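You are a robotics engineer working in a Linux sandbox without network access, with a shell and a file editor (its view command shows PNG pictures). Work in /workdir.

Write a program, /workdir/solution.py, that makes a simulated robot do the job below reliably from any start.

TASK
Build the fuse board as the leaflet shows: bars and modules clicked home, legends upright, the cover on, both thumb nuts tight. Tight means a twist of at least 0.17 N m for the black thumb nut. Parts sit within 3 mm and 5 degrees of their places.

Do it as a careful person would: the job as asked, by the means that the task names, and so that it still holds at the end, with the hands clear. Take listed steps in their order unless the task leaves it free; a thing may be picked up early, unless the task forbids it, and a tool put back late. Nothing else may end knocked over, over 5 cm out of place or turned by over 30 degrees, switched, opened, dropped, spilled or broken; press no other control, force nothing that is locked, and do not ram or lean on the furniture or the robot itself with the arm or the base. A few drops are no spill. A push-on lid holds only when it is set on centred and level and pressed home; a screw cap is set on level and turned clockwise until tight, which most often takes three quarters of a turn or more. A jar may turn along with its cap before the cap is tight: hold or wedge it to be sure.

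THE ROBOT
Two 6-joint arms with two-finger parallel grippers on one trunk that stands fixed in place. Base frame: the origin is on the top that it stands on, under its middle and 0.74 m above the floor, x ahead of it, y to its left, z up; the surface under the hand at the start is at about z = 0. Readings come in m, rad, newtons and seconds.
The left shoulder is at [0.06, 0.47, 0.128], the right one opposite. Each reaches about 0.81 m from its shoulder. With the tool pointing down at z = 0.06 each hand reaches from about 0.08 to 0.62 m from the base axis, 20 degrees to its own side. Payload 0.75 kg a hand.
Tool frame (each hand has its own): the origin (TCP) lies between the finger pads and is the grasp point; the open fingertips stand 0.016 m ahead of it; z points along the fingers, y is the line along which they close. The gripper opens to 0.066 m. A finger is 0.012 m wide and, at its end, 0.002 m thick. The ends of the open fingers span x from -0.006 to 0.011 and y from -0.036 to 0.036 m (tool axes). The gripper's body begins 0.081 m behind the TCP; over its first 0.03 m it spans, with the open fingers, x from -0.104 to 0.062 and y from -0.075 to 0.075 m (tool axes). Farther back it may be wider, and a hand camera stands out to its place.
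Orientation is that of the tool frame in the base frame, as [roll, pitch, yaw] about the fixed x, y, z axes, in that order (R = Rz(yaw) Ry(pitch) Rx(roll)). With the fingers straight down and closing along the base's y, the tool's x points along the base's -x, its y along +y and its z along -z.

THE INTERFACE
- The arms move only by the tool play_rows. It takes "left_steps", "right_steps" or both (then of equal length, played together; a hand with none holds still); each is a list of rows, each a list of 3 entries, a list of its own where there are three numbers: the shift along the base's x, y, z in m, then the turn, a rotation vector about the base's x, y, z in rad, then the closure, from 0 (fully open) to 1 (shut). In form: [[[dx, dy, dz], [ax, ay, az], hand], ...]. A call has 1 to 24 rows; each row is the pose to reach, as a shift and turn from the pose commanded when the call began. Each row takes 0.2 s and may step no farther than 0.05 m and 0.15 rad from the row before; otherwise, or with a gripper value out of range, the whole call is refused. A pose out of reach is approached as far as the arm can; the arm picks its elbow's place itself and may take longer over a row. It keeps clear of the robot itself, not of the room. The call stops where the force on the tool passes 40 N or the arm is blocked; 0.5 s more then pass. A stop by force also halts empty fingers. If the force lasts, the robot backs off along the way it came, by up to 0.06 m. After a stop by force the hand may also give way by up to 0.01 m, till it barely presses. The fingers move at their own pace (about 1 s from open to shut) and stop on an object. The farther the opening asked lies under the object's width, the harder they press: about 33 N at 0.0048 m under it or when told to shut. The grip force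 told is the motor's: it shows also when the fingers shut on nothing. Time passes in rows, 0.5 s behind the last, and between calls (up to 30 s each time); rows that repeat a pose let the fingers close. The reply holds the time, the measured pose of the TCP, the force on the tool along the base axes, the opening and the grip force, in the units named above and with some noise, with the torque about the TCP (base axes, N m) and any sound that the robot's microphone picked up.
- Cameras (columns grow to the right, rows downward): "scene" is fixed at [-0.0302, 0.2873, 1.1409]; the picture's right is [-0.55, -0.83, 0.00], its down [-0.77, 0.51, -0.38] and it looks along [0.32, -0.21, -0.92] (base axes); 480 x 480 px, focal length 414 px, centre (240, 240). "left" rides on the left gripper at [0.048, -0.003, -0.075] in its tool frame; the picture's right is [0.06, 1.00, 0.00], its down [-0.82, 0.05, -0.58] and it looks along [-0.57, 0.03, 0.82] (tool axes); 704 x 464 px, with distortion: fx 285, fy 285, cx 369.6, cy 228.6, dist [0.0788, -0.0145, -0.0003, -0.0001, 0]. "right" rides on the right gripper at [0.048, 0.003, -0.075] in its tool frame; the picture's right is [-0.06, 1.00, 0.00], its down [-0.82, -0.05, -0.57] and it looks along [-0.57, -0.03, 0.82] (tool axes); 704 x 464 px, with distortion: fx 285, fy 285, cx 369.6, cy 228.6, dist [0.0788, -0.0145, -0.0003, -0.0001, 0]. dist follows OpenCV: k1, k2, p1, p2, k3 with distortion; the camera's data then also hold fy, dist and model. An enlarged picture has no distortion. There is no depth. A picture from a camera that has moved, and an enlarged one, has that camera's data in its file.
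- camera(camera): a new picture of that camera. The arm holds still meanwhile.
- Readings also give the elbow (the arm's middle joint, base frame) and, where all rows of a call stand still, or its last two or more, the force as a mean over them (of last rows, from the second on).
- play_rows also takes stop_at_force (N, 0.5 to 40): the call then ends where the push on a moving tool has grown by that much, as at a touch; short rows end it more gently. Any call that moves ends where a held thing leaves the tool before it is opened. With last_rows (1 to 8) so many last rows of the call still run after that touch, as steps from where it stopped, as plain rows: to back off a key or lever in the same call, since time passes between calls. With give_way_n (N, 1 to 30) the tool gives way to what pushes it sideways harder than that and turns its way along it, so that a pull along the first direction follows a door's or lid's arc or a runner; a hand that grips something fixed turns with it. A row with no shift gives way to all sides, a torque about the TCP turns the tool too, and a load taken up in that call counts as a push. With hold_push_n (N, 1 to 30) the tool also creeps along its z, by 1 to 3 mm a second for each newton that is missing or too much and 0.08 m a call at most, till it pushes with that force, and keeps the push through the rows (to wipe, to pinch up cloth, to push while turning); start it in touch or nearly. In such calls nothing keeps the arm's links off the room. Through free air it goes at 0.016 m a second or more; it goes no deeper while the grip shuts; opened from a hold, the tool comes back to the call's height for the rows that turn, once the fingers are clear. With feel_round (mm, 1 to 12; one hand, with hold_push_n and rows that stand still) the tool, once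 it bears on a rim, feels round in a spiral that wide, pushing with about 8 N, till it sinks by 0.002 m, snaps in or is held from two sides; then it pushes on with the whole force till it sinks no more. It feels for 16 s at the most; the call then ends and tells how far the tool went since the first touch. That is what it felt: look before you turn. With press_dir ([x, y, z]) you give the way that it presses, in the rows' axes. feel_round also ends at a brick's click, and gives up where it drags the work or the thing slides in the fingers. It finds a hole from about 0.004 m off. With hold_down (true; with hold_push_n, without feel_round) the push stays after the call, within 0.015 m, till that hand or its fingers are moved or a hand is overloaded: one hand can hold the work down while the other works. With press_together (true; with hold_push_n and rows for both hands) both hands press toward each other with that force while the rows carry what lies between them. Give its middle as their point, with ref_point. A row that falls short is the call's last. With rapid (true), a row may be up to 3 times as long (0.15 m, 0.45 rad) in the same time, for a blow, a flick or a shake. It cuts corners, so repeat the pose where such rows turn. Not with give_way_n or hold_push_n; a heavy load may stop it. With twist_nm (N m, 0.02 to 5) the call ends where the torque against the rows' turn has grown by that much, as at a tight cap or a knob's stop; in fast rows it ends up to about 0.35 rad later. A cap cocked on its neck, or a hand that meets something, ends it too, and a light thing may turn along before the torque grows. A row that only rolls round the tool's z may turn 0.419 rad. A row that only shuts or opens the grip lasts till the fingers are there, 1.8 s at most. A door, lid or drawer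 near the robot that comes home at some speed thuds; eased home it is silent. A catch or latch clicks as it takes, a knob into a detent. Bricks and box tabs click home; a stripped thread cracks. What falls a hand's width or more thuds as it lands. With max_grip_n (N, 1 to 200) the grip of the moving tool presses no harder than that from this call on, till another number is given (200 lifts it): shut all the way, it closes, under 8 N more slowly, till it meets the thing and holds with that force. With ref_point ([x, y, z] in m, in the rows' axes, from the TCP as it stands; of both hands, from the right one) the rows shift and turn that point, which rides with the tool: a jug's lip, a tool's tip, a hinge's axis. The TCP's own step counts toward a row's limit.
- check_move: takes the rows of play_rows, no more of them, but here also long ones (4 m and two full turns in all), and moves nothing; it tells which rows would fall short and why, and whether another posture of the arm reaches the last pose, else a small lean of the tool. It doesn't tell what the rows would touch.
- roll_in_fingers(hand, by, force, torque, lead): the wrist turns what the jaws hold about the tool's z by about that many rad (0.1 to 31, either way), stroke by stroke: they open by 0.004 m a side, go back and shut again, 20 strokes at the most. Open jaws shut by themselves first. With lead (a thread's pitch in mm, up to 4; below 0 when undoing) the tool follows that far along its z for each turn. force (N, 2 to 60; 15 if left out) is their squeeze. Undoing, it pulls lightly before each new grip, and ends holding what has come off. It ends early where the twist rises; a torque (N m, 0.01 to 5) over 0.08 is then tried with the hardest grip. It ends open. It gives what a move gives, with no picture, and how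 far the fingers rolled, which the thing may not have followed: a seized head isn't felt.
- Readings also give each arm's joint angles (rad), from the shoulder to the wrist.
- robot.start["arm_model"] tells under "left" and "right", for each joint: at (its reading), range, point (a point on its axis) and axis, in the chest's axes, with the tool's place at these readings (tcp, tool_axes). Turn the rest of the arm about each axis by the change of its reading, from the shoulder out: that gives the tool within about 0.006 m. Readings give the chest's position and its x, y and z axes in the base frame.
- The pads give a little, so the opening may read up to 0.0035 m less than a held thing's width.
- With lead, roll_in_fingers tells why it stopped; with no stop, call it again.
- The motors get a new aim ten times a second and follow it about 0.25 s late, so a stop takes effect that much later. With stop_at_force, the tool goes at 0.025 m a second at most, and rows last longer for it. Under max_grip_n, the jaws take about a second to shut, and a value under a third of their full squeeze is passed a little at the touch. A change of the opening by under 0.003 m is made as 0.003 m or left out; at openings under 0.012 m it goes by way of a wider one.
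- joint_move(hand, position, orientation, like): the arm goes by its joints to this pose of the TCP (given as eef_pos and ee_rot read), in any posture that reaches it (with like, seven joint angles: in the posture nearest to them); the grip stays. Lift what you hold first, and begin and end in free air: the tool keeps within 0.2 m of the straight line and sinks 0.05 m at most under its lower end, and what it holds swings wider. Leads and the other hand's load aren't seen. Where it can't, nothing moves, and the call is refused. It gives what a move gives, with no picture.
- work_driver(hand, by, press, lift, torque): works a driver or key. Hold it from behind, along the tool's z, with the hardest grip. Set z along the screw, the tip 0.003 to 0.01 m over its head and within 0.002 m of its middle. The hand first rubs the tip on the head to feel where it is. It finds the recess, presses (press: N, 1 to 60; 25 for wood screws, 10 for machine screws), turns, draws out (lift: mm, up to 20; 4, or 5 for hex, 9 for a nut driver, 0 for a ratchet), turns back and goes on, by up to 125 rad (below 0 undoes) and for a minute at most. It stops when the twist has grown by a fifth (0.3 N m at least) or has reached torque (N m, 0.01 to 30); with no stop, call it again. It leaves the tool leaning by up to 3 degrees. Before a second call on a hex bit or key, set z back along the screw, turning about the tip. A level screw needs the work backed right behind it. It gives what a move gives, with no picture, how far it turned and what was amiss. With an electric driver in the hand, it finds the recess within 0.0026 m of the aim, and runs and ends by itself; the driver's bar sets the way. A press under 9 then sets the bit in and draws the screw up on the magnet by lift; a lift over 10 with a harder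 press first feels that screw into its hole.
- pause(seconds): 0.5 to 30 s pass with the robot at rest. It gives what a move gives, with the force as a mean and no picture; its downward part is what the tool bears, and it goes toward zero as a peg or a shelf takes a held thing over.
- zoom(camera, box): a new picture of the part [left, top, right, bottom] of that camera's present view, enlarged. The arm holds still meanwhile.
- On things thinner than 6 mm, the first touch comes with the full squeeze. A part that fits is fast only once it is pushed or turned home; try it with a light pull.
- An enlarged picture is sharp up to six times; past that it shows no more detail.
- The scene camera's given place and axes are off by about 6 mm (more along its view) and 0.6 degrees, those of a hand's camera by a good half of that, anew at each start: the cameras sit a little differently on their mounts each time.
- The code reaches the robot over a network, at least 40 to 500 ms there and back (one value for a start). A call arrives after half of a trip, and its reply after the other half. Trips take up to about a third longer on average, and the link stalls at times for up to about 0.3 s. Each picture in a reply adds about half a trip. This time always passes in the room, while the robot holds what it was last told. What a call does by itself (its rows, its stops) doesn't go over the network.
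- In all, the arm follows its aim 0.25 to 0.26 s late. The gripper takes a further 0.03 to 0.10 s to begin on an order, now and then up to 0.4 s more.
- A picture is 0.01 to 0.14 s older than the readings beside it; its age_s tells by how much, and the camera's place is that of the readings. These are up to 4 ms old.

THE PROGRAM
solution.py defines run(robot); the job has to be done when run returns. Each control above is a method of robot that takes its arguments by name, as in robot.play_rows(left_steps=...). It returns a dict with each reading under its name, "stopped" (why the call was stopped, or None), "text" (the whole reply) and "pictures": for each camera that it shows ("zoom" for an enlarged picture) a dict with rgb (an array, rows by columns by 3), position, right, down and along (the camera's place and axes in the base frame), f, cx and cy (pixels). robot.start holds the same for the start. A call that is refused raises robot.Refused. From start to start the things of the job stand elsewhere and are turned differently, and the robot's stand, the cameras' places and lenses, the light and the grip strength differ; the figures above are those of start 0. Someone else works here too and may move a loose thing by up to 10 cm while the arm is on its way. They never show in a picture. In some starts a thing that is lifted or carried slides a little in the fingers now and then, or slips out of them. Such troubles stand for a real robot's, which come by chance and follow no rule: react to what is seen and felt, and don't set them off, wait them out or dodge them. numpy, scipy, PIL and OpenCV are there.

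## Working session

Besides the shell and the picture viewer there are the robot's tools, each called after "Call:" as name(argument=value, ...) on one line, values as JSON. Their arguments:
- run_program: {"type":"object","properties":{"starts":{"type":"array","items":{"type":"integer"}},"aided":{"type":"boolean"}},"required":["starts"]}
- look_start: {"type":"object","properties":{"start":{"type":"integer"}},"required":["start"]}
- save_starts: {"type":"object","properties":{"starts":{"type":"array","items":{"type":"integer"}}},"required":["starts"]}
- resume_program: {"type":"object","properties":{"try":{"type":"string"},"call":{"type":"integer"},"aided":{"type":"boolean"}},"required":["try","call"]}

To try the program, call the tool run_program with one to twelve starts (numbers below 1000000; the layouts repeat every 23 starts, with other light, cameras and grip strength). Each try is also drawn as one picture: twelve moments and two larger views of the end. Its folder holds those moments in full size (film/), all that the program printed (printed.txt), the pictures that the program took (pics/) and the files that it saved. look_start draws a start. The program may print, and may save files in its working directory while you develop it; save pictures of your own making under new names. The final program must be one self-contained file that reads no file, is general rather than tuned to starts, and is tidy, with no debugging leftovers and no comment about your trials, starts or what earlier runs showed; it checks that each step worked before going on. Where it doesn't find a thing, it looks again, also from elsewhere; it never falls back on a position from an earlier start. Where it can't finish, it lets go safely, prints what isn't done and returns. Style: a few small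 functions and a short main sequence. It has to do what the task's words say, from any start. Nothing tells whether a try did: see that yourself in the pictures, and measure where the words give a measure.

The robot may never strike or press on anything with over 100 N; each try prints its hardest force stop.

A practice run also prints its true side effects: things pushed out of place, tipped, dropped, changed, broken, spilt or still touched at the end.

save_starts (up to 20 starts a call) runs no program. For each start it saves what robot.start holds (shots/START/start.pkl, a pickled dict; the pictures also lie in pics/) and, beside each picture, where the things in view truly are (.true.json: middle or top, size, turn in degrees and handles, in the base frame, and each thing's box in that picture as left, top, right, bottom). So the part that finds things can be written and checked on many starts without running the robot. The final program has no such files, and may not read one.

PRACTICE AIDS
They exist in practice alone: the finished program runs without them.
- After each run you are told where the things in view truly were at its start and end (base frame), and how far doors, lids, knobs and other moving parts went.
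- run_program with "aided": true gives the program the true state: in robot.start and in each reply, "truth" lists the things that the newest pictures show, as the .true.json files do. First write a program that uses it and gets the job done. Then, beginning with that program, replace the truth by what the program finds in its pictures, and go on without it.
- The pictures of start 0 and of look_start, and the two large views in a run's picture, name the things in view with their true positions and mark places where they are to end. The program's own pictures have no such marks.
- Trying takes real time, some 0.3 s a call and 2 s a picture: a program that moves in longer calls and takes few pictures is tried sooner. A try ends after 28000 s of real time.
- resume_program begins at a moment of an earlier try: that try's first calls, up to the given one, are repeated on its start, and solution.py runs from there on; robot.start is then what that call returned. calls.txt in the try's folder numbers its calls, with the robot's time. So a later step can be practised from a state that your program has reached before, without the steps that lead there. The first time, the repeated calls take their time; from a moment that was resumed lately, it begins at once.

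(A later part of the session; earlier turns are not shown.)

```bash
cd /workdir && for s in 101 78 83; do echo "== $s"; awk '/===== 6/{f=1} /===== 7/{f=0} f' runs/031_start$s/log.txt | grep -v " cal \|force" | cut -c1-150 | head -60; done
```

```text
== 101
  432 c179 ===== 6 busbar 767
  444 c182 => busbar [373.3 -398.0 7.0] [0.00 0.00 1.00] 0.37 1918.1 0.88
  444 c182 #77 search
  444 c182 shove busbar right [-30.6 -25.7 0.00] 34.4
  453 c183 #78 part busbar 0.50 0.93 [-0.91 0.67 1.7 -0.17 0.94 0.13]
  460 c186 dragged [-0.83 0.88 0.23 0.14 0.17 0.15] [6.2 -0.40 -2.1]
  461 c187 dragged [0.75 -0.22 -0.14 0.07 -0.09 0.17] [-4.2 0.60 2.5]
  472 c193 => busbar [369.0 -412.7 -2.3] [0.01 0.01 1.00] 0.26 1741.7 0.90
  472 c193 #81 search
  472 c193 shove busbar right [-18.8 -6.8 0.00] 0.00
  478 c194 #82 part busbar 0.36 0.97 [-1.0 0.72 2.3 0.73 0.92 0.13]
  478 c194 #83 part busbar 0.32 0.97 [-1.0 0.79 2.5 1.00 1.0 0.13]
  484 c197 dragged [1.2 -0.51 0.20 -0.06 -0.12 -0.03] [5.6 1.5 -0.40]
  485 c198 dragged [-1.3 1.3 -0.48 -0.07 -0.06 0.03] [4.9 1.2 -0.70]
  496 c204 => busbar [366.8 -415.5 -1.3] [0.00 -0.01 1.00] 0.34 1831.5 0.88
  496 c204 #86 search
  496 c204 shove busbar right [-18.8 -6.8 0.00] 0.00
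  502 c205 #87 part busbar 0.36 0.96 [-0.56 0.51 1.4 0.86 0.72 0.20]
  502 c205 #88 part busbar 0.37 0.96 [-0.56 0.51 1.5 0.85 0.82 0.19]
  508 c208 dragged [1.0 0.10 0.17 0.04 -0.17 0.41] [5.3 1.8 -0.90]
  509 c209 dragged [-0.62 -0.50 -0.30 -0.07 -0.01 -0.20] [5.5 1.1 -0.70]
  520 c215 => busbar [365.1 -420.1 -1.3] [0.00 -0.01 1.00] 0.35 1979.0 0.90
  520 c215 #91 search
  520 c215 pick busbar right 10.0 [0.00 0.00 14.0] [-0.17 0.00 -0.98] 0.02
  528 c216 #92 part busbar 0.36 0.92 [-0.92 1.6 -0.34 -0.10 0.24 0.01]
  528 c216 #93 part busbar 0.37 0.93 [-1.0 1.6 -0.05 -0.05 0.11 0.02]
  532 c218 #94 part busbar 0.28 0.70 [-17.6 1.7 0.31 -0.11 -0.02 0.04]
  532 c218 #95 part busbar 0.28 0.70 [-17.6 1.7 0.13 -0.13 -0.08 0.04]
  536 c220 at grasp [0.90 -0.10 1.9 -0.11 -0.40 0.16]
  537 c221 width 5.1 6.0
  543 c223 #96 load busbar 0.61 [0.86 -0.21 1.6 0.43 0.42 -0.15]
  546 c224 #97 load busbar 0.59 [-0.18 0.02 0.45 -0.07 -0.26 0.02]
  547 c225 above [-0.61 0.19 -1.4 0.12 0.07 0.07]
  549 c226 peck [1.9 2.5 -7.2] [2.1 1.8 -7.2 0.75 -0.19 0.30] [0.30 -1.3 11.7]
  554 c229 pushed 10 [1.9 1.7 4.7 0.49 -0.29 0.13]
  557 c231 pushed 20 [0.22 2.3 5.2 0.55 -0.42 0.27]
  560 c234 #98 part busbar 0.43 0.86 [0.05 20.9 6.9 4.4 -6.8 -0.18]
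  560 c234 left [-1.3 21.1 6.5]
  573 c236 #99 part busbar 0.43 0.84 [0.33 -1.3 1.6 -0.20 -1.3 -0.04]
  573 c236 left [-1.3 19.8 8.2]
  573 c236 SETBACK the busbar is not home
  592 c243 #100 box 0.51 [-0.30 -0.05 -0.30 -0.05 0.42 0.42 0.07 0.07 -0.34 -0.11 0.37 0.60]
  592 c243 pick busbar left 9.1 [0.00 0.00 14.0] [0.00 0.00 -1.0] 0.02
  597 c244 #101 part busbar 0.40 0.77 [-0.34 -0.46 0.30 0.34 0.54 0.16]
  597 c244 #102 part busbar 0.39 0.77 [-0.34 -0.46 0.31 0.34 0.54 0.16]
  601 c246 #103 part busbar 0.47 0.82 [-1.1 0.23 2.1 -0.11 1.9 0.09]
  604 c247 at grasp [-1.4 0.57 -1.2 0.31 0.12 -0.35]
  605 c248 width 5.1 6.0
  608 c250 #104 load busbar 0.54 [-0.65 0.20 -1.2 -0.62 -0.53 0.03]
  610 c251 #105 load busbar 0.59 [-0.01 -0.51 -0.15 1.2 0.21 -0.09]
  611 c252 above [0.31 0.05 -0.21 0.17 0.20 0.25]
  614 c253 peck [0.12 0.51 -12.5] [-0.19 0.10 -12.5 0.12 0.03 -0.20] [2.3 -3.0 9.7]
  618 c256 pushed 10 [-0.27 0.25 0.00 -0.09 -0.06 -0.21]
  622 c259 #106 part busbar 0.45 0.87 [0.03 -0.01 0.77 0.35 0.78 -0.09]
  622 c259 left [0.19 -0.09 0.64]
  622 c259 left [0.19 -0.09 0.64]
== 78
  452 c167 ===== 6 busbar 754
  465 c171 => busbar [375.2 -399.5 8.9] [0.01 0.01 1.00] 0.33 1661.3 0.88
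  465 c171 #72 search
  465 c171 shove busbar right [-30.6 -25.7 0.00] 34.4
  476 c172 #73 part busbar 0.47 0.94 [-0.91 -0.11 0.21 0.07 1.0 0.15]
  484 c175 dragged [-0.53 1.6 1.0 0.09 0.19 0.38] [6.8 0.80 -1.6]
  486 c176 dragged [-1.7 0.83 0.12 0.06 0.17 0.27] [-0.80 1.5 5.0]
  499 c182 => busbar [420.6 -420.6 8.8] [0.00 -0.31 0.95] 0.23 858.4 0.72
  499 c182 #76 search
  499 c182 pick busbar right 18.2 [20.0 0.00 14.0] [0.00 0.00 -1.0] 0.02
  511 c184 #77 part busbar 0.18 0.60 [2.8 -0.12 -2.0 -0.41 1.5 -0.32]
  511 c184 #78 part busbar 0.28 0.60 [0.55 1.6 0.18 -21.8 -4.1 0.47]
  511 c184 SETBACK the busbar is not where it was
  527 c190 #79 box 0.50 [-1.6 -1.9 -1.6 -1.9 -1.3 -1.3 -0.84 -0.84 0.09 0.08 -0.78 -0.79]
  539 c194 => busbar [371.7 -407.1 8.9] [0.00 -0.27 0.96] 0.25 1719.8 0.83
  539 c194 #82 search
  539 c194 pick busbar right 15.8 [20.0 0.00 14.0] [0.00 0.00 -1.0] 0.02
  546 c195 #83 part busbar 0.22 0.56 [-35.6 0.41 -1.7 -2.9 -2.3 -0.49]
  546 c195 #84 part busbar 0.22 0.56 [-35.5 0.32 -0.76 -2.6 -1.1 -0.20]
  552 c197 #85 part busbar 0.19 0.37 [7.2 1.6 -3.5 0.82 0.31 0.27]
  552 c197 #86 part busbar 0.21 0.38 [1.2 1.1 -5.9 -1.3 1.3 0.40]
  555 c198 at grasp [0.65 0.52 0.26 0.07 -0.11 0.18]
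  556 c199 width 4.9 6.0
  563 c201 #87 load busbar 0.44 [1.1 0.41 -5.0 -0.91 0.93 0.12]
  563 c201 #88 load busbar 0.40 [1.5 0.08 -5.7 -0.05 1.4 0.14]
  566 c202 #89 load busbar 0.40 [0.49 -0.26 -0.88 0.61 0.22 -0.00]
  566 c202 #90 load busbar 0.40 [0.50 -0.25 -0.90 0.60 0.22 -0.00]
  568 c203 above [-0.10 -0.38 -0.93 -0.04 -0.15 0.20]
  571 c204 peck [2.6 0.71 -8.6] [0.28 2.4 -8.6 0.50 -0.18 0.27] [0.30 -1.8 5.5]
  576 c207 pushed 10 [0.22 2.2 2.5 0.50 -0.18 0.15]
  580 c209 pushed 20 [-0.51 1.4 2.4 0.43 -0.04 0.12]
  584 c212 #91 part busbar 0.42 0.79 [0.60 37.5 8.3 4.8 -8.2 0.32]
  584 c212 left [-1.2 36.5 9.5]
  606 c216 #92 part busbar 0.41 0.86 [0.20 0.06 -0.20 0.02 -0.62 -0.02]
  606 c216 left [-1.1 36.5 9.4]
  606 c216 SETBACK the busbar is not home
  627 c223 #93 box 0.48 [-3.1 -3.6 -3.1 -3.6 0.15 0.15 0.91 0.91 0.14 0.70 -0.70 -0.15]
  627 c223 pick busbar left 10.0 [0.00 0.00 14.0] [0.00 0.00 -1.0] 0.02
  632 c224 #94 part busbar 0.39 0.86 [-0.65 -0.17 -0.22 0.00 1.6 0.08]
  632 c224 #95 part busbar 0.39 0.86 [-0.65 -0.17 -0.22 0.01 1.7 0.08]
  637 c226 #96 part busbar 0.47 0.80 [-0.19 0.07 0.76 0.19 0.35 0.01]
  640 c227 at grasp [0.21 -0.61 -0.31 -0.19 0.18 0.05]
  642 c228 width 4.9 6.0
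  645 c230 #97 load busbar 0.56 [0.37 -0.22 1.3 0.66 -0.69 0.03]
  648 c231 #98 load busbar 0.57 [0.03 -0.09 3.0 0.22 0.81 -0.14]
  650 c232 above [-0.34 0.11 -2.7 0.38 0.06 0.20]
  652 c233 peck [0.44 0.95 -11.0] [-0.58 0.42 -11.0 0.02 0.20 -0.24] [0.70 -1.1 6.1]
  657 c236 pushed 10 [-0.24 -0.17 1.4 -0.15 -0.15 0.05]
  661 c239 #99 part busbar 0.37 0.89 [-0.26 0.38 0.20 0.12 0.07 -0.01]
  661 c239 #100 part busbar 0.37 0.89 [-0.26 0.38 0.21 0.13 0.07 -0.01]
  661 c239 left [-0.25 0.35 0.18]
  661 c239 left [-0.25 0.35 0.18]
== 83
  414 c168 ===== 6 busbar 723
  414 c168 pick busbar right 8.3 [0.00 0.00 14.0] [-0.17 0.00 -0.98] 0.02
  419 c169 #59 part busbar 0.28 0.81 [-20.8 28.2 9.1 4.5 4.7 0.37]
  419 c169 #60 part busbar 0.29 0.73 [-4.1 -1.7 5.3 7.0 6.1 0.70]
  424 c171 #61 part busbar 0.22 0.74 [17.5 -31.8 -12.0 -5.6 -1.0 -1.1]
  424 c171 #62 part busbar 0.29 0.70 [0.25 -0.88 -4.9 -14.7 -7.9 -1.7]
  429 c173 at grasp [-0.31 -1.3 -1.5 -0.23 0.22 -0.14]
  431 c174 width 5.1 6.0
  439 c177 #63 load busbar 0.62 [1.3 -0.15 3.2 0.21 4.0 -0.02]
  442 c178 #64 load busbar 0.58 [-0.07 0.03 0.25 -0.08 -0.16 -0.00]
  443 c179 above [-1.2 1.3 0.09 -0.30 0.22 0.23]
  445 c180 peck [2.9 0.97 -4.8] [0.83 2.9 -4.8 1.0 -0.39 0.09] [-0.30 0.40 13.8]
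  452 c182 rubbed [2.5 2.0 -4.6] [0.00 -0.90 10.8]
  452 c183 #65 load busbar 0.53 [-0.02 0.01 3.5 -0.09 -4.6 0.06]
  454 c184 above [-0.60 -0.27 1.7 0.11 -0.24 -0.27]
  456 c185 peck [2.8 1.4 -6.2] [1.0 2.8 -6.2 0.83 -0.61 -0.26] [0.00 0.80 10.6]
  462 c187 rubbed [2.0 0.90 -6.5] [-0.30 -1.9 9.7]
  464 c188 #66 load busbar 0.58 [-1.5 0.02 -0.07 0.02 -4.8 0.04]
  465 c189 above [0.13 -0.67 0.56 0.01 0.08 -0.00]
  467 c190 peck [1.9 0.83 -7.6] [0.69 1.9 -7.6 0.43 -0.27 -0.09] [0.40 0.80 11.0]
  472 c193 pushed 10 [0.34 1.5 4.5 0.55 -0.27 0.06]
  475 c195 pushed 20 [0.04 0.82 5.0 0.34 -0.19 0.07]
  479 c198 #67 part busbar 0.42 0.84 [0.21 37.4 8.1 4.7 -8.1 -0.37]
  479 c198 left [-1.6 36.4 9.3]
  491 c201 #68 part busbar 0.40 0.86 [0.35 -0.04 -0.00 -0.06 -0.98 -0.07]
  491 c201 #69 part busbar 0.39 0.86 [0.34 -0.04 -0.00 -0.06 -0.98 -0.07]
  491 c201 left [-1.5 36.3 9.4]
  491 c201 SETBACK the busbar is not home
  511 c208 #70 box 0.52 [-1.7 -1.8 -1.7 -1.8 -0.00 -0.00 0.05 0.05 0.69 0.58 -0.31 -0.42]
  511 c208 pick busbar left 10.2 [0.00 0.00 14.0] [0.00 0.00 -1.0] 0.02
  516 c209 #71 part busbar 0.40 0.88 [-1.0 -0.43 0.42 0.49 2.0 0.26]
  516 c209 #72 part busbar 0.40 0.88 [-1.0 -0.43 0.45 0.51 2.0 0.26]
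  520 c211 #73 part busbar 0.46 0.79 [0.06 0.29 0.20 -0.05 0.01 -0.01]
  523 c212 at grasp [-0.56 0.21 -1.7 0.29 0.13 -0.18]
  524 c213 width 4.9 6.0
  528 c215 #74 load busbar 0.57 [-0.53 -0.11 -2.1 0.14 -0.23 0.05]
  530 c216 #75 load busbar 0.58 [-0.08 -0.18 -0.17 0.49 0.15 -0.08]
  532 c217 above [0.87 0.63 0.23 0.07 0.33 0.24]
  534 c218 peck [0.43 0.06 -10.2] [0.00 -0.42 -10.2 -0.12 -0.38 -0.04] [0.60 0.40 4.3]
  538 c221 pushed 10 [-0.39 -0.15 0.83 0.12 0.07 -0.18]
  542 c224 #76 part busbar 0.41 0.92 [0.34 -0.01 0.76 0.34 0.17 -0.07]
  542 c224 left [0.37 -0.09 0.73]
  542 c224 left [0.37 -0.09 0.73]
```

```bash
cd /workdir && cat src/g_find.py
```

```text
# ---------------------------------------------------------------- finding things

TOLERANCE = [.14, .04, .021] + np.linalg.norm(TINTS[:, 1:], axis=1, keepdims=True) * [0, .16, .13]
CELL = 4 * MM


class Part:
    """A part at pose T; it is sure once it has been seen from close by, and counts the tries to get hold of it."""

    def __init__(self, kind, T):
        self.kind, self.T, self.seated, self.sure, self.tries = kind, T, False, False, 0


def misfit(tints, shade):
    """How far each tint is from each paint, in any light between full and its shade."""
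    d = abs(tints[:, None] - np.float32(shade[:, None, None] / 2 * X + TINTS))
    d[..., 0] = np.maximum(d[..., 0] - .3 - abs(shade[:, None]) / 2, 0)
    return ((d / np.float32(TOLERANCE)) ** 2).sum(-1)


class Sight:
    """A view at half size, as evidence: what each pixel looks like, and how well the known things explain it."""

    def __init__(self, view, things, expected=()):
        self.view, self.free, self.pixel = view, view.free[:-1:2, ::2] > 0, view.T[2, 3] / view.f * 2
        self.size, self.free = np.array(self.free.shape[::-1]), self.free.ravel()
        uv = np.mgrid[:self.size[1], :self.size[0]][::-1].reshape(2, -1).T * 2 + .5
        image = cv2.resize(view.image[:2 * self.size[1]], self.size, interpolation=cv2.INTER_AREA)
        self.rays, tints = view.rays(uv), (np.log(image.reshape(-1, 3) - 6) @ TO_TINT).astype(np.float32)
        ground = view.T[:3, 3] + self.rays * (view.T[2, 3] - .02) / np.maximum(-self.rays[:, 2:], .01)
        self.on_bench = self.free & (abs(ground[:, :2] - [.34, .03]) < [.3, .54]).all(1)
        self.far, self.paint, _ = cast(view.T[:3, 3], self.rays, things)
        far, paint, _ = cast(view.T[:3, 3], self.rays, expected)
        paint = np.where(far < self.far, paint, self.paint)
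        tints -= self.white(tints, paint)
        self.match = 1 / (1 + (misfit(tints, self.shade(tints, paint)) / 5) ** 2)
        self.match[(image.min(2) > 225).ravel() & (image.max(2) > 262).ravel(), PAINT["white"]] = 1
        self.match[:, PAINT["unknown"]] = self.match[:, PAINT["mat"]:PAINT["wood"] + 1].max(1)
        self.add([])

    def hide_floor(self):
        """Leaves out the wide dark areas, which lie beyond the table's edge."""
        dark = (self.match[:, PAINT["black"]] - self.explained).clip(0) * self.free
        self.free = self.free & (self.blur(dark, .14) < .24 * self.blur(1. * self.free, .14))

    def add(self, things):
        far, paint, _ = cast(self.view.T[:3, 3], self.rays, things)
        self.paint, self.far = np.where(far < self.far, paint, self.paint), np.minimum(far, self.far)
        self.explained = self.match[np.arange(len(self.paint)), self.paint]

    def worth(self, shape, T):
        """The area that a thing at this pose would explain anew."""
        far, paint, _ = cast(self.view.T[:3, 3], self.rays, [(shape, T)])
        cells = np.flatnonzero(self.free & (far < self.far + 3 * MM))
        return (self.match[cells, paint[cells]] - self.explained[cells]).sum()

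    def hints(self, kind, size):
        """How much each pixel hints at the middle of an unknown patch of the kind's colour; wide ones count less."""
        hint = (self.match[:, kind.key] - self.explained).clip(0) ** 2 * self.free
        middle, around = (self.blur(hint, k * size) for k in (1, 5))
        return self.on_bench * middle ** 3 * self.pixel ** 2 / (around + .01)

    def patches(self, colour, height):
        """The middles of the patches of a colour, taken to lie at this height."""
        shown = self.on_bench & (self.match[:, PAINT[colour]] > self.match[:, :3].max(1).clip(.1))
        count, labels = cv2.connectedComponents(np.uint8(self.blur(1. * shown, .008) > .01).reshape(self.size[::-1]))
        eye, patches = self.view.T[:3, 3], (self.rays[shown & (labels.ravel() == k)] for k in range(1, count))
        return [eye + (rays / rays[:, 2:]).mean(0) * (height - eye[2])
                for rays in patches if len(rays) * self.pixel ** 2 > 1e-4]

    def blur(self, values, size):
        return cv2.blur(values.reshape(self.size[::-1]), (int(size / self.pixel) + 1,) * 2).ravel()

    def shade(self, tints, paint):
        """How much darker than they should be the box, the mat and the table are around each pixel."""
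        off = tints - TINTS[paint]
        weight = self.on_bench * (paint < 3) / (1 + ((off / TOLERANCE[paint])[:, 1:] ** 2).sum(1) / 4) ** 2
        return self.blur(weight * off[:, 0], .04) / (self.blur(weight, .04) + .03)

    def white(self, tints, paint):
        """The tint of white here: that which makes most of the view white, mat or wood, best where it should be."""
        some = np.random.default_rng(0).choice(len(tints), 500, p=(self.on_bench + 1e-6) / (self.on_bench + 1e-6).sum())
        tints, paint = tints[some], paint[some]
        guesses = np.vstack([(tints[:120, None] - TINTS[:3]).reshape(-1, 3), [4.8, .1, .03]]).astype(np.float32)
        guesses = guesses[(abs(guesses[:, 1:] - [.1, .03]) < [.3, .08]).all(1)]
        d = (((tints - guesses[:, None])[:, :, None] - TINTS[:3]) ** 2 / (TOLERANCE[:3] + [.15, 0, 0]) ** 2).sum(-1)
        votes = (np.where(np.arange(3) == paint[:, None], 1, .5) / (1 + d / 2)).max(2).sum(1)
        return guesses[np.argsort(-votes)[:5]].mean(0)


def likeness(sights, kind, poses, count):
    """For each pose: the area that a part there would explain anew, and the share of it that has the right colour."""
    shape = kind.shape
    P, normals, paint, area = surface(shape, count)
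    sums, classes = np.zeros((4, len(poses), 2)), np.c_[np.ones(len(P)), paint == kind.key].astype(np.float32)
    for sight in sights:
        view = sight.view
        T = (inv(view.T) @ poses).astype(np.float32)
        uv = view.pixels(T[:, :3, :3] @ shape.middle + T[:, :3, 3])
        margin = view.f * shape.radius / np.maximum(T[:, 2, 3:], .01)
        near = np.flatnonzero((abs(uv - sight.size) < sight.size + margin).all(1))
        C = (T[near, :3, :3] @ P.T.astype(np.float32) + T[near, :3, 3:]).transpose(0, 2, 1)
        u, v = np.clip(view.pixels(C) / 2 + .25, 0, sight.size - 1).astype(int).transpose(2, 0, 1)
        cells, far = v * sight.size[0] + u, np.linalg.norm(C, axis=2)
        eyes = -np.einsum("nij,ni->nj", T[near, :3, :3], T[near, :3, 3])
        facing = np.maximum(eyes @ normals.T - (P * normals).sum(1), 0) / far
        shown = facing * (sight.free[cells] & (sight.far[cells] > far - 3 * MM))
        sums[:, near] += np.array([shown * sight.match[cells, paint], shown * sight.explained[cells], shown,
                                   shown / (facing.sum(1, keepdims=True) + 1e-9)]) @ classes
    match, explained, seen, views = sums
    right = match / (seen + 1e-6)
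    return (match - explained)[:, 0] * area / (views[:, 0] + .7) * right[:, 1], right.min(1)


def height_map(things):
    """The height of the highest thing over each cell of the bench, with its walls drawn in by a cell."""
    xy, eye = np.mgrid[0:.7:CELL, -.7:.7:CELL].transpose(1, 2, 0), np.array([.35, 0, 60])
    rays = np.c_[xy.reshape(-1, 2), np.zeros(xy[..., 0].size)] - eye
    rays /= np.linalg.norm(rays, axis=1, keepdims=True)
    heights = (eye[2] + cast(eye, rays, things)[0] * rays[:, 2]).clip(0).reshape(xy.shape[:2])
    return cv2.erode(heights, np.ones((2, 2)))


def grounded(poses, shape, heights):
    """The poses, raised or lowered till the shape rests on the height map."""
    P = (poses[:, :3, :3] @ surface(shape, 200)[0].T + poses[:, :3, 3:]).transpose(1, 0, 2)
    i, j = (np.clip((P[k] + .7 * k) / CELL + .5, 0, heights.shape[k] - 1).astype(int) for k in (0, 1))
    poses[:, 2, 3] += (heights[i, j] - P[2]).max(1)
    return poses


def guesses(sights, kind, rests, rng, count=8000):
    """Poses that lay the kind's telling colour on patches of that colour which nothing explains."""
    P, _, paint, _ = surface(kind.shape, 1000)
    P = P[paint == kind.key]
    hints = np.cumsum(np.concatenate([sight.hints(kind, 2 * np.median(P.std(0))) for sight in sights]))
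    drawn = zip(*divmod(np.searchsorted(hints, rng.uniform(0, hints[-1], count)), len(sights[0].rays)))
    eyes, rays = np.array([(sights[k].view.T[:3, 3], sights[k].rays[pixel]) for k, pixel in drawn]).transpose(1, 0, 2)
    poses, headings = np.tile(np.eye(4), (count, 1, 1)), rng.uniform(0, 2 * np.pi, (count, 1))
    poses[:, :3, :3] = Rotation.from_rotvec(headings * Z).as_matrix() @ rng.choice(rests, count)
    marks = P.mean(0) + (rng.choice(P, count) - P.mean(0)) * rng.random((count, 1))
    marks = np.einsum("nij,nj->ni", poses[:, :3, :3], marks)
    z = MAT_TOP + marks[:, 2] - (poses[:, 2, :3] @ kind.shape.frame[::5].T).min(1)
    poses[:, :3, 3] = eyes + rays * ((z - eyes[:, 2]) / rays[:, 2].clip(max=-.2))[:, None] - marks
    return poses


def distinct(poses, scores, shape, most):
    """Indices of the best poses that differ from each other."""
    middles, scores, kept = poses[:, :3, :3] @ shape.middle + poses[:, :3, 3], scores.copy(), []
    while len(kept) < most and scores.max() > 0:
        k = scores.argmax()
        far = np.linalg.norm(middles - middles[k], axis=1) / shape.radius
        alike = abs((poses[:, :3, :3] * poses[k, :3, :3]).sum(1)).min(1) > .9
        scores *= np.where(far > 1, 1, np.where(alike & (far < .3), 0, .82))
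        kept.append(k)
    return kept


def jostled(poses, shape, size, rng):
    """The poses, each moved a little at random: most along the shape's length and about it, and seldom out of level."""
    R, half = poses[:, :3, :3], (shape.high - shape.low) / 2
    scales = np.sqrt([half * shape.radius / 36, shape.radius / np.sqrt(shape.radius ** 2 - half ** 2) / 30])
    shifts, turns = np.einsum("nij,knj->kni", R, rng.normal(0, size, (2, len(R), 3)) * scales[:, None])
    turns[(rng.random(len(R)) < .7) | (shape.radius > .1), :2] = 0
    new = poses.copy()
    new[:, :3, :3] = Rotation.from_rotvec(turns).as_matrix() @ R
    new[:, :3, 3] += shifts + (R - new[:, :3, :3]) @ shape.middle
    return new


def candidates(sights, kind, rests, heights, rng):
    """Likely poses of a kind, by colour alone: many guesses, the best of them bettered step by step."""
    shape, poses = kind.shape, guesses(sights, kind, rests, rng)
    poses = np.vstack([grounded(some, shape, heights) for some in np.split(poses, 8)])
    scores = np.concatenate([likeness(sights, kind, some, 200)[0] for some in np.split(poses, 8)])
    for most, size in ((120, 1), (90, .8), (60, .6), (40, .4), (30, .3), (24, .2)):
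        kept = poses[distinct(poses, scores, shape, most)]
        if not len(kept):
            return []
        others = jostled(np.repeat(kept, 1200 // most - 1, axis=0), shape, size, rng)
        poses = grounded(np.vstack([kept, others]), shape, heights)
        scores = likeness(sights, kind, poses, 300)[0] * usual(kind, poses)
    return list(poses[distinct(poses, scores, shape, 8 + 4 * len(kind.seats))])


def usual(kind, poses):
    """Less than 1 for poses that lean, or that the kind does not like to rest in."""
    up = poses[..., 2, :3]
    tilt, liked = np.arccos(abs(up).max(-1).clip(0, 1)), (up @ np.array(kind.rests)[:, 2].T).max(-1) > .7
    return (1 - .4 * tilt) * np.where(liked, 1, .7)


def variants(kind):
    """Moves that leave a part looking much the same: half turns within its bounds, and slides along it."""
    shape, axes = kind.shape, (0 * Z, Y, X, Z)[:4 if kind.folds == 1 else 2]
    turns = [pose(shape.middle, rot(axis * np.pi)) @ pose(-shape.middle) for axis in axes]
    return turns + [pose(way * .1 * X * (shape.high - shape.low)) for way in (-1, 1)]


def fit_part(views, shape, T, others, cov):
    """The pose of one thing by its edges, and the share of them that is matched."""
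    middle = pose(apply(T, shape.middle))
    found, _, share = fit(views, [(shape, T)], others, middle, cov)
    return found @ inv(middle) @ T, share


def best_sights(sights, shape, T, most=3):
    """The sights that show the thing largest."""
    P = apply(T, shape.frame[::7])
    size = np.array([v.sees(v.project(P)).mean() ** 2 * v.f / np.linalg.norm(v.T[:3, 3] - P.mean(0))
                     for v in (sight.view for sight in sights)])
    return [sights[k] for k in np.argsort(-size)[:most] if size[k] > 0]


def right_way_up(view, T):
    """A grommet's pose, turned over if the view shows its grooved foot where its flat top should be, or the reverse."""
    rise = normalised(apply(inv(T), view.T[:3, 3]) - GROMMET.middle)[2]
    face = view.project(apply(T, np.array(lattice(range(-9, 10), np.arange(-4, 4.1, .25), [25 * (rise > 0)])) * MM))
    plain = abs(rise) > .45 and view.sees(face).all() and np.ptp(face[:33], axis=0).max() > 8
    shades = np.median(view.colours(face.reshape(19, 33, 2)).mean(-1), axis=0)
    return T @ variants(GROMMET_KIND)[1] if plain and (np.ptp(np.log(shades)) > .19) == (rise > 0) else T


def right_way_round(views, T):
    """The cover's pose, turned round if the views show a hole more clearly where it would then have one."""
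    def clearest(T):
        contrasts = [0]
        for view, x in itertools.product(views, (-112, 112)):
            patch = view.project(apply(T, np.array(lattice(range(x - 9, x + 10), range(-79, -60), [35])) * MM))
            shades = np.log(view.colours(patch.reshape(19, 19, 2)).mean(-1))
            rim = min(shades[[0, -1]].min(), shades[:, [0, -1]].min())
            contrasts.append((rim - shades.min()) * (view.sees(patch).mean() > .5))
        return max(contrasts)

    turned = T @ pose(R=rot(Z * np.pi))
    return turned if clearest(turned) > clearest(T) + .3 else T


def confirm(sights, kind, T, others, doubt=1):
    """Fits a guessed pose by its edges, and takes the variant of it that looks best; gives the share matched too."""
    sights, shape = best_sights(sights, kind.shape, T), kind.shape
    views, cov = [sight.view for sight in sights], doubt ** 2 * spread(2 + shape.radius / MM / 30, 6 / doubt ** .5)
    T, share = fit_part(views, shape, T, others, cov)
    if share > .2 and shape is GROMMET:
        return right_way_up(views[0], T), share
    if shape is COVER:
        return right_way_round(views, T), share
    for _ in range(2 * (share > .2)):
        poses = np.array([T @ move for move in variants(kind)])
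        best = np.argmax([max(0, sum(sight.worth(shape, P) for sight in sights)) for P in poses] * usual(kind, poses))
        variant = fit_part(views, shape, poses[best], others, cov) if best else (T, 0)
        if variant[1] < .85 * share:
            break
        T, share = variant
    return T, share


def levelled(shape, T):
    """The pose, made level if it nearly is."""
    up = np.round(T[2, :3])
    tilt = np.cross(T[:3, :3] @ up, Z)
    if np.linalg.norm(up) > 1 or np.linalg.norm(tilt) > 4 * DEG:
        return T
    return moved(T @ pose(shape.middle), np.r_[0, 0, 0, tilt]) @ pose(-shape.middle)


def box_in(view):
    """The box's pose in a view and the share of its edges matched; its two sockets give the first guess."""
    sight, height, fits = Sight(view, []), MAT_TOP + SOCKET[2] * MM, [(None, 0)]
    for blue, green in itertools.product(sight.patches("blue", height), sight.patches("green", height)):
        if abs(np.linalg.norm(green - blue) - 2 * SOCKET[0] * MM) < .02:
            T = pose(green, rot(Z * np.arctan2(*(green - blue)[1::-1]))) @ pose(-SOCKET * MM)
            fits += [fit([view], [(BOX, T), (JIG, T)], [], T, spread([6, 6, 8], [3, 3, 4]))[::2]]
    return max(fits, key=itemgetter(1))


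def choose(sights, pool, things, heights, wanted):
    """Takes from a pool of (kind, pose) those that hold up, the most deserving first."""
    queue = [[np.inf, kind, T, None] for kind, T in pool]
    while queue:
        entry = queue.pop(np.argmax([entry[0] for entry in queue]))
        merit, kind, T, share = entry
        gain, right = np.ravel(likeness(sights, kind, T[None], 2000))
        if kind not in wanted or right < .25 or gain < .05 * np.sort(kind.shape.high - kind.shape.low)[1:].prod():
            continue
        afloat = T[2, 3] - grounded(np.array([T]), kind.shape, heights)[0, 2, 3]
        now = gain * usual(kind, T) * (share or .6) ** 2 / (1 + (afloat / .01) ** 2)
        if now < .9 * merit:
            queue.append([now, kind, T, share])
        elif share is None:
            T, share = confirm(sights, kind, T, things)
            FOUND(kind.name, T, share, gain, right)
            queue.append([np.inf, kind, T, share])
        elif share > .35 or right > .43 and (share * right > .16 or share > .25):
            FOUND("=> " + kind.name, T, share, gain, right)
            wanted.remove(kind)
            things.append((kind.shape, T))
            for sight in sights:
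                sight.add(things[-1:])
            yield Part(kind, levelled(kind.shape, T))


def discover(views, things, wanted):
    """Looks in the views for these kinds (one entry a part), beside the known things. Gives the parts found."""
    sights, found, rng = [Sight(view, things) for view in views], [], np.random.default_rng(len(things))
    things, wanted = list(things), list(wanted)
    for sight in sights:
        sight.hide_floor()
    for turn, colours in enumerate(("white", "red yellow purple blue green orange", "shell grey black", None, None)):
        kinds = [kind for kind in dict.fromkeys(wanted) if not colours or kind.key in map(PAINT.get, colours.split())]
        heights, pool = height_map(things) if kinds else None, []
        for kind in kinds:
            rests = kind.rests + (ON_X + ON_Y + UPSIDE_DOWN) * int(turn == 4 and kind.shape.radius < .08)
            pool += [(kind, T) for T in candidates(sights, kind, rests, heights, rng)]
        found += choose(sights, pool, things, heights, wanted)
    return found
```

```bash
cd /workdir && cat src/d_vision.py; grep -n -i -A12 "^BUSBAR" src/c_models.py | head -40; sed -n '/^class Kind/,$p' src/c_models.py; cat dev5.py; cat sheet.py
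```

```text
# ---------------------------------------------------------------- vision

class View:
    """A picture without distortion, with the pose T of its camera."""

    def __init__(self, picture):
        rgb, self.f = picture["rgb"], picture["f"]
        self.centre = np.array([picture["cx"], picture["cy"]]) - .5
        self.free = np.pad(np.ones(rgb.shape[:2], np.uint8)[3:-3, 3:-3], 3)
        self.image = cv2.GaussianBlur(rgb.astype(np.float32), (0, 0), .7) + 14
        KEEP(self, rgb)
        axes = np.array([picture["right"], picture["down"], picture["along"]]).T
        self.T = pose(picture["position"], Rotation.from_matrix(axes).as_matrix())

    def pixels(self, in_camera):
        return in_camera[..., :2] / np.maximum(in_camera[..., 2:], 1e-3) * self.f + self.centre

    def project(self, points):
        return self.pixels(apply(inv(self.T), points))

    def rays(self, uv):
        rays = np.c_[(uv - self.centre) / self.f, np.ones(len(uv))] @ self.T[:3, :3].T
        return rays / np.linalg.norm(rays, axis=1, keepdims=True)

    def sees(self, uv):
        u, v = np.clip(uv.round(), 0, np.array(self.free.shape[::-1]) - 1).astype(int).T
        return self.free[v, u].T > 0

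    def colours(self, uv):
        uv = uv.astype(np.float32)
        return cv2.remap(self.image, uv[..., 0], uv[..., 1], cv2.INTER_LINEAR, borderMode=cv2.BORDER_REPLICATE)

    def hide(self, hulls):
        """Masks the convex hulls of these sets of points, given in the camera's frame."""
        for points in hulls:
            ahead, behind = points[points[:, 2] > 3 * MM], points[points[:, 2] <= 3 * MM]
            cuts = [a + (b - a) * (a[2] - 3 * MM) / (a[2] - b[2]) for a in ahead for b in behind]
            if len(ahead):
                corners = self.pixels(np.vstack([ahead, *cuts])).clip(-3e4, 3e4)
                cv2.fillConvexPoly(self.free, cv2.convexHull(corners.astype(np.int32)), 0)


def cast(origin, rays, things):
    """Distance, paint and index of what each ray meets first among things, a list of (shape, pose)."""
    far, paint, index = np.full(len(rays), np.inf), np.full(len(rays), PAINT["unknown"]), np.full(len(rays), -1)
    for k, (shape, T) in enumerate(things):
        to = apply(T, shape.middle) - origin
        near = np.flatnonzero(to @ to - np.maximum(rays @ to, 0) ** 2 < shape.radius ** 2)
        if len(near):
            t, p = shape.cast(apply(inv(T), origin), rays[near] @ T[:3, :3])
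            ahead = t < far[near]
            far[near[ahead]], paint[near[ahead]], index[near[ahead]] = t[ahead], p[ahead], k
    return far, paint, index


def outline(view, things, others, most=700):
    """The edge points of things that the view shows: place, pixel, normal, length and the expected contrast."""
    eye, rows = view.T[:3, 3], []
    for shape, T in things:
        P, t, n1, n2 = apply(T, shape.edges[:, :3]), *(shape.edges[:, k:k + 3] @ T[:3, :3].T for k in (3, 6, 9))
        front1, front2 = ((P - eye) * n1).sum(1) < 0, ((P - eye) * n2).sum(1) < 0
        shown = np.where((n1 * n2).sum(1) > shape.crease, front1 != front2, front1 | front2)
        shown &= ((P - eye) @ view.T[:3, 2] > .02) & view.sees(view.project(P))
        rows.append(np.c_[P, t, np.arange(len(P))][shown])
    rows = np.vstack(rows)
    stride = max(1, len(rows) / most)
    P, t, ids = np.split(rows[np.arange(0, len(rows) - .5, stride).astype(int)], [3, 6], axis=1)
    uv = view.project(P)
    along = view.project(P + t / 2) - view.project(P - t / 2)
    length = np.linalg.norm(along, axis=1) + 1e-9
    normal = along[:, ::-1] * [-1, 1] / length[:, None]
    far, paint, _ = cast(eye, view.rays(np.vstack([uv, uv - 1.5 * normal, uv + 1.5 * normal])), things + others)
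    keep = far[:len(P)] > np.linalg.norm(P - eye, axis=1) - .6 * MM
    _, before, after = paint.reshape(3, -1)
    contrast = TINTS[after] - TINTS[before]
    contrast[np.maximum(before, after) >= PAINT["steel"]] = 0
    return [a[keep] for a in (P, uv, normal, length, contrast, length * stride, ids[:, 0].astype(int))]


def edge_peaks(view, uv, normal, length, contrast, reach):
    """Strength and offset of the fitting edges met along each normal, in cells of half a pixel."""
    offsets = np.arange(-2 * reach - 2, 2 * reach + 3) / 2
    along = normal[:, ::-1] * [1, -1] * np.minimum(length, 12)[:, None]
    line = uv[:, None] + normal[:, None] * offsets[:, None]
    profile = sum(view.colours(line + a * along[:, None]) for a in (-.33, 0, .33))
    level = gaussian_filter1d(profile, 8, axis=1)[:, 1:-1]
    change = (profile[:, 2:] - profile[:, :-2]) / level @ TO_TINT
    size, expected = np.linalg.norm(change, axis=2), np.linalg.norm(contrast, axis=1, keepdims=True)
    agree = np.einsum("nkc,nc->nk", change, contrast) / (size * expected + 1e-9)
    sure = np.clip(expected / .2 - 1, 0, 1)
    strength = size ** 2 / (size ** 2 + (.035 + .05 * expected) ** 2) * (sure * agree.clip(0) ** 3 + (1 - sure) * .5)
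    rise = np.linalg.norm(profile[:, 2:] - profile[:, :-2], axis=2)
    a, b, c = rise[:, :-2], rise[:, 1:-1], rise[:, 2:]
    peaks = strength[:, 1:-1] * ((b >= a) & (b > c)) * view.sees(line[:, 2:-2])
    return peaks, offsets[2:-2] + np.clip((a - c) / np.minimum(a - 2 * b + c, -1e-6), -1, 1) / 4, .5 + sure[:, 0] / 2


def gather(views, things, others, pivot, cov):
    """Edge evidence for things in all views, and how each edge point moves as the things move about the pivot."""
    found = [(view, *outline(view, things, others)) for view in views]
    found = [f for f in found if len(f[1])]
    if not found:
        return None
    J = []
    for view, P, _, normal, *_ in found:
        C = apply(inv(view.T), P)
        g = np.c_[normal, -(normal * C[:, :2]).sum(1) / C[:, 2]] * view.f / C[:, 2:] @ view.T[:3, :3].T
        J.append(np.c_[g, np.cross(P - pivot, g)])
    J = np.vstack(J)
    scatter = np.percentile(np.sqrt(((J @ cov) * J).sum(1)), 80)
    reach = int(np.clip(2.5 * scatter + 4, 4, 60))
    peaks, offsets, trust = map(np.concatenate, zip(*(edge_peaks(f[0], *f[2:6], reach) for f in found)))
    weight = np.concatenate([np.minimum(f[6], 20) for f in found]) * trust / 20
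    return J, peaks, offsets, weight, scatter


def best_step(J, peaks, offsets, weight, scatter, doubt, mean, cov):
    """The step that lays the edge points on the picture's edges: many guesses, sharpened and thinned out in turn."""
    prior, rows, middle = np.linalg.inv(cov), np.arange(len(J)), peaks.shape[1] // 2
    guesses = np.random.default_rng(0).normal(size=(int(min(40 * scatter ** 2, 3000)), 6)) @ np.linalg.cholesky(doubt).T
    steps, pairs = np.vstack([np.zeros(6), guesses]), (J[:, :, None] * J[:, None]).reshape(-1, 36)
    for blur, keep in ((4, 100), (2.5, 40), (1.5, 16), (.9, 6), (.6, 3)):
        if blur > max(scatter, .9):
            continue
        near, pull = (gaussian_filter1d(a, 2 * blur, axis=1, mode="constant") * 5 * blur
                      for a in (peaks, peaks * offsets))
        near[:, 0] = near[:, -1] = 0
        for k in range(6):
            cells = np.clip(np.rint(2 * steps @ J.T) + middle, 0, 2 * middle).astype(int)
            support = near[rows, cells]
            w = weight * support / (support + .3)
            score = np.log1p(support / .3) @ weight - ((steps - mean) @ prior * (steps - mean)).sum(1) / 2
            order = np.argsort(-score)[:keep]
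            steps, cells, support, w, score = (a[order] for a in (steps, cells, support, w, score))
            information = (w @ pairs).reshape(-1, 6, 6) / (.6 * blur) ** 2 + prior
            if k < 5:
                aim = (w * pull[rows, cells] / (support + 1e-6)) @ J / (.6 * blur) ** 2 + prior @ mean
                steps = np.linalg.solve(information, aim[..., None])[..., 0]
    return steps[0], np.linalg.inv(information[0]), w[0].sum() / weight.sum()


def fit(views, things, others, T, cov, rounds=3):
    """Moves frame T, with the things, onto the views' edges. Gives its pose, covariance and the share matched."""
    now, doubt, share = T, cov, 0
    for k in range(rounds):
        doubt = 4 * doubt + cov / 30 ** k if k else cov
        evidence = gather(views, [(s, now @ inv(T) @ P) for s, P in things], others, now[:3, 3], doubt)
        if evidence is None:
            return T, cov, 0
        step, doubt, share = best_step(*evidence, doubt, gap(now, T), cov)
        now = moved(now, step)
    return now, doubt, share
102:BUSBAR = Shape([(block(-90, 90, -3, 3, 0, 24), "orange"),
103-                *((block(x - 2.8, x + 2.8, 3, 22, 0, 1.5), "copper") for x in range(-72, 73, 18))])
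104-COVER = Shape([*mirrored(Y, (block(-135, 135, 92, 95, 0, 32), "white"), (block(-135, 135, 23, 95, 32, 35), "white"),
105-                         (block(-112, 112, 23, 26, 35, 47.5), "white")),
106-               *mirrored(X, (block(132, 135, -92, 92, 0, 32), "white"), (block(109, 135, -23, 23, 32, 35), "white"),
107-                         (block(109, 112, -23, 23, 35, 47.5), "white"), (disc(112, -70, 4.2, 35, 35.2), "hole"))])
108-NUT = Shape([(disc(0, 0, 12.6, 4, 16), "black"), (disc(0, 0, 8, 0, 4), "black"),
109-             (disc(0, 0, 3.3, 16, 16.2), "hole")], 2)
110-
111-UPRIGHT, ON_X, ON_Y, UPSIDE_DOWN = ([rot(axis * a * DEG) for a in angles] for axis, angles in
112-                                    ((X, [0]), (Y, [90, -90]), (X, [90, -90]), (X, [180])))
113-
114-
--
154:BUSBAR_KIND = Kind("busbar", BUSBAR, "orange", UPRIGHT + ON_Y, [(0, -52, 4)],
155-                   [(Y, 6, lattice([0, -20, 20], [0], [14])),
156-                    (Z, 24, lattice([-9, 9, -27, 27, -45, 45], [-3, 0, 4.5], [12]))], entry=12)
157-COVER_KIND = Kind("cover", COVER, "white", UPRIGHT, [(0, 0, 30)],
158-                  [(Y, 52, lattice([0, -15, 15], [0], [42.5]))], entry=16)
159-NUT_KIND = Kind("thumb nut", NUT, "black", UPRIGHT, [(-112, -70, 65), (112, -70, 65)],
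160-                [(rot(Z * a * DEG) @ X, 25, [(0, 0, 10)]) for a in range(0, 180, 30)], entry=10, folds=12)
161-MODULES = [module("red main switch", 2, -90), module("white trip switch", 2, -54), module("black breaker", 1, -27),
162-           module("purple breaker", 1, -9, 9), module("yellow breaker", 1, 27), module("blue breaker", 1, 45, 63),
163-           module("green breaker", 1, 81), module("grey blank", 1, 99)]
164-
165-# The leaflet's order.
166-KINDS = [GROMMET_KIND, bar("blue neutral bar", -58), bar("green earth bar", 58), BUSBAR_KIND, *MODULES,
class Kind:
    """A kind of part; lengths are given in mm.

    key: its telling colour; rests: the ways it likes to lie; seats: its places in the box;
    pinches: the axis, width and points of each way to hold it; entry: how far over its seat it first touches;
    play: how far aside it may be there if it is to click home; top: where it is pressed then;
    folds: how often it looks the same in a full turn.
    """

    def __init__(self, name, shape, key, rests, seats=(), pinches=(), entry=0, play=0, top=Z, folds=1):
        self.name, self.shape, self.key, self.rests, self.pinches = name, shape, PAINT[key], rests, pinches
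        self.seats, self.top = [pose(np.array(seat) * MM) for seat in seats], np.array(top) * MM
        self.entry, self.play, self.folds, self.on_rail = entry * MM, play * MM, folds, shape.high[2] > .06

    def alike(self, T):
        """The poses in which the part looks as it does at pose T."""
        return [T @ pose(R=rot(Z * 2 * np.pi * k / self.folds)) for k in range(self.folds)]


def module(name, ways, *places):
    colour, aside = name.split()[0].replace("white", "shell"), (0, -3.5 * ways, 3.5 * ways)
    pinches = [(Y, 45, lattice(aside, [0], [57.5, 60, 62.5])),
               (X, 18 * ways - .5, [(0, 0, 55), *lattice([0], [-28, 0, 28], [35])])]
    return Kind(name, module_shape(colour, ways), colour, UPRIGHT + ON_X, [(x, 0, 11) for x in places], pinches,
                entry=5, play=1.3, top=(0, 4, 67), folds=1 + (colour == "grey"))


def bar(name, place):
    colour, along = name.split()[0], (0, -12, 12, -28, 28)
    pinches = [(Y, 14, lattice(along, [0], [13, 15])), (Z, 24, lattice(along, [-4, -2, 2, 4], [12]))]
    return Kind(name, bar_shape(colour), colour, UPRIGHT + ON_Y[:1], [(place, 61, 4)], pinches,
                entry=5, play=1.8, top=(0, 0, 24), folds=2)


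BOX_KIND = Kind("box", BOX, "white", UPRIGHT, [], [(X, 3, lattice((-133.5, 133.5), (-45, 60), [26])),
                                                   (Y, 3, lattice((-60, 60), (-93.5, 93.5), [26]))])
GROMMET_KIND = Kind("grommet", GROMMET, "black", UPRIGHT + ON_Y[:1], [(x, 93.5, 4) for x in (-90, -30, 30, 90)],
                    [(Y, 12, lattice([0], [0], [15, 12.5, 19])),
                     (X, 34, lattice([0], [0, -2.5, 2.5, -4.5, 4.5], [12.5, 17]))], entry=26, folds=2)
BUSBAR_KIND = Kind("busbar", BUSBAR, "orange", UPRIGHT + ON_Y, [(0, -52, 4)],
                   [(Y, 6, lattice([0, -20, 20], [0], [14])),
                    (Z, 24, lattice([-9, 9, -27, 27, -45, 45], [-3, 0, 4.5], [12]))], entry=12)
COVER_KIND = Kind("cover", COVER, "white", UPRIGHT, [(0, 0, 30)],
                  [(Y, 52, lattice([0, -15, 15], [0], [42.5]))], entry=16)
NUT_KIND = Kind("thumb nut", NUT, "black", UPRIGHT, [(-112, -70, 65), (112, -70, 65)],
                [(rot(Z * a * DEG) @ X, 25, [(0, 0, 10)]) for a in range(0, 180, 30)], entry=10, folds=12)
MODULES = [module("red main switch", 2, -90), module("white trip switch", 2, -54), module("black breaker", 1, -27),
           module("purple breaker", 1, -9, 9), module("yellow breaker", 1, 27), module("blue breaker", 1, 45, 63),
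           module("green breaker", 1, 81), module("grey blank", 1, 99)]

# The leaflet's order.
KINDS = [GROMMET_KIND, bar("blue neutral bar", -58), bar("green earth bar", 58), BUSBAR_KIND, *MODULES,
         COVER_KIND, NUT_KIND]

from tools import *
import time,sys,os
for f in sorted(glob.glob('/workdir/src/[a-y]_*.py')): exec(compile(open(f).read(),f,'exec'))
np.set_printoptions(linewidth=200,suppress=True,precision=2)
U=np.repeat([MM,DEG],3); KN={k.name:k for k in KINDS}
SHAPES = dict(box=BOX, jig=JIG, mat=MAT, table=TABLE, leaflet=LEAFLET, **{k.name: k.shape for k in KINDS})
def KEEP(v, rgb): v.rgb = rgb
def LOG(*a): pass
FOUND=SHOW=CALL=LOG
class Fake:
    class Refused(Exception): pass
    def __init__(s): s.start=start(0)
def rundir(run,st): return sorted(glob.glob(f'/workdir/runs/{"%03d"%run if run else "*"}_start{st}'))[-1]
def bench_of(parts,box=None):
    b=Bench(Fake()); b.box=pose([.305,.045,.009],rot(-Z*np.pi/2)) if box is None else box
    b.parts=[Part(KN[n],levelled(KN[n].shape,T)) for n,T in parts]
    for a in b.arms: a.q=a.solve(pose([.28, .92 * a.shoulder[1, 3], .3], rot(Y * np.pi)))
    return b
def shot(run,st,n):
    d=pickle.load(open(rundir(run,st)+'/s%03d.pkl'%n,'rb'))
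    v=View(dict(rgb=cv2.imdecode(d['png'],1),f=d['f'],cx=d['centre'][0]+.5,cy=d['centre'][1]+.5,position=d['T'][:3,3],right=d['T'][:3,0],down=d['T'][:3,1],along=d['T'][:3,2]))
    v.free=np.unpackbits(d['free'])[:np.prod(d['shape'])].reshape(d['shape']); v.free[-3:]=0
    return v,[(SHAPES[n],T) for n,T in d['things'] if n],[(SHAPES[n],T) for n,T in d['others'] if n]
def draw(v,things,others=[],scale=1,g=.7,crop=None,col=(255,0,255),a=None):
    if a is None: a=cv2.resize(gam(v.rgb,g),None,fx=scale,fy=scale,interpolation=cv2.INTER_CUBIC)
    if things:
        P,uv,n,L,c,*_=outline(v,things,others,9999); t=np.c_[n[:,1],-n[:,0]]*np.minimum(L,30)[:,None]*.25
        for p,q in zip(uv-t,uv+t): cv2.line(a,tuple(np.int32(((p+.5)*scale-.5)*16)),tuple(np.int32(((q+.5)*scale-.5)*16)),col,1,cv2.LINE_AA,4)
    if crop is not None: a=a[max(0,int(crop[1]*scale)):int(crop[3]*scale),max(0,int(crop[0]*scale)):int(crop[2]*scale)]
    return np.ascontiguousarray(a)
def closeup(v,shape,T,others=[],size=300,over=True,g=.6,pad=1.15):
    c=v.project(apply(T,shape.middle)); r=pad*shape.radius*v.f/np.linalg.norm(v.T[:3,3]-apply(T,shape.middle)); s=size/2/r
    A=np.array([[s,0,size/2-s*c[0]],[0,s,size/2-s*c[1]]]); a=cv2.warpAffine(gam(v.rgb,g),A,(size,size),flags=cv2.INTER_CUBIC)
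    if over:
        P,uv,n,L,*_=outline(v,[(shape,T)],others,9999); t=np.c_[n[:,1],-n[:,0]]*np.minimum(L,30)[:,None]*.2
        for p,q in zip(uv-t,uv+t): cv2.line(a,tuple(np.int32((p*s+A[:,2])*16)),tuple(np.int32((q*s+A[:,2])*16)),(255,0,255),1,cv2.LINE_AA,4)
    return a
def plot(x,y,w=260,h=200,yr=None,title=''):
    a=np.full((h,w,3),255,np.uint8); x=np.array(x,float); y=np.array(y,float).reshape(len(x),-1)
    y0,y1=yr or (y.min()-1e-6,y.max()+1e-6); fx=lambda x:(x-x.min())/(np.ptp(x)+1e-9)*(w-10)+5; fy=lambda y:h-5-(y-y0)/(y1-y0)*(h-10)
    for g in np.arange(np.ceil(y0/5)*5,y1,5): cv2.line(a,(0,int(fy(g))),(w,int(fy(g))),(120,120,120) if g==0 else (220,220,220),1)
    for k,c in zip(range(y.shape[1]),[(0,0,200),(200,0,0),(0,150,0),(200,120,0)]):
        P=np.c_[fx(x),fy(y[:,k])]; cv2.polylines(a,[np.int32(P*16)],False,c,1,cv2.LINE_AA,4)
    cv2.putText(a,title,(3,12),0,.4,(0,0,0),1); cv2.rectangle(a,(0,0),(w-1,h-1),(0,0,0)); return a
def layout(st):
    fs=sorted(glob.glob(f'/workdir/runs/*_start{st}/state.pkl'))
    if fs and int(fs[-1].split('/')[-2][:3])>=12:
        d=pickle.load(open(fs[-1],'rb')); b=bench_of(d['parts'],d['box'])
        for a,(e,m,q) in zip(b.arms,d['arms']): a.error,a.mount=e,m
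        return b
    return bench_of(pickle.load(open(f'/workdir/v/found{st}.pkl','rb')))
def topview(things,s=500,xr=(.08,.6),yr=(-.48,.6)):
    xy=np.mgrid[xr[1]:xr[0]:-1/s,yr[1]:yr[0]:-1/s].transpose(1,2,0); eye=np.array([.35,0,60])
    rays=np.c_[xy.reshape(-1,2),np.zeros(xy[...,0].size)]-eye; rays/=np.linalg.norm(rays,axis=1,keepdims=True)
    far,paint,_=cast(eye,rays,things); rgb=np.exp(TINTS@np.linalg.inv(TO_TINT))[paint]*215
    h=(eye[2]+far*rays[:,2]).clip(0,1).reshape(xy.shape[:2]); e=np.hypot(*np.gradient(h))>.0008
    a=rgb.reshape(*xy.shape[:2],3).clip(0,255); a[e]*=.6
    return a.astype(np.uint8)
def full_layout(st):
    b=layout(st); b.parts=[p for p in b.parts if not (p.kind.name=='grey blank' and p.T[1,3]>0)]
    B=b.box
    for n,T in (('green earth bar',pose([.48,-.021,.009],rot(-Z*np.pi/2))),('blue neutral bar',pose([.48,.105,.009],rot(-Z*np.pi/2)))):
        if not any(p.kind.name==n for p in b.parts): b.parts.append(Part(KN[n],T))
    for p in b.parts:
        p.T=shifted(p.T,-Z*clearance([(p.kind.shape,p.T)],b.floors()))
    return b
from tools import *
import sys
# sheet.py RUN cols scale ST:n,n-m ...
run,cols,scale=int(sys.argv[1]),int(sys.argv[2]),float(sys.argv[3]); out=[]
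for a in sys.argv[4:]:
    st,ks=a.split(':'); d=sorted(glob.glob(f'/workdir/runs/{"%03d"%run if run else "*"}_start{st}'))[-1]
    for k in ks.split(','):
        k=list(map(int,k.split('-')))
        for n in range(k[0],k[-1]+1): out.append(im(d+'/s%03d.jpg'%n))
grid(out,cols,'/workdir/v/a.png',scale)
```

```bash
cd /workdir && export OMP_NUM_THREADS=1; python sheet.py 31 4 .5 101:92,94,96,98 78:83,85,87,91 83:59,61,63,67
```

```text
(no output)
```

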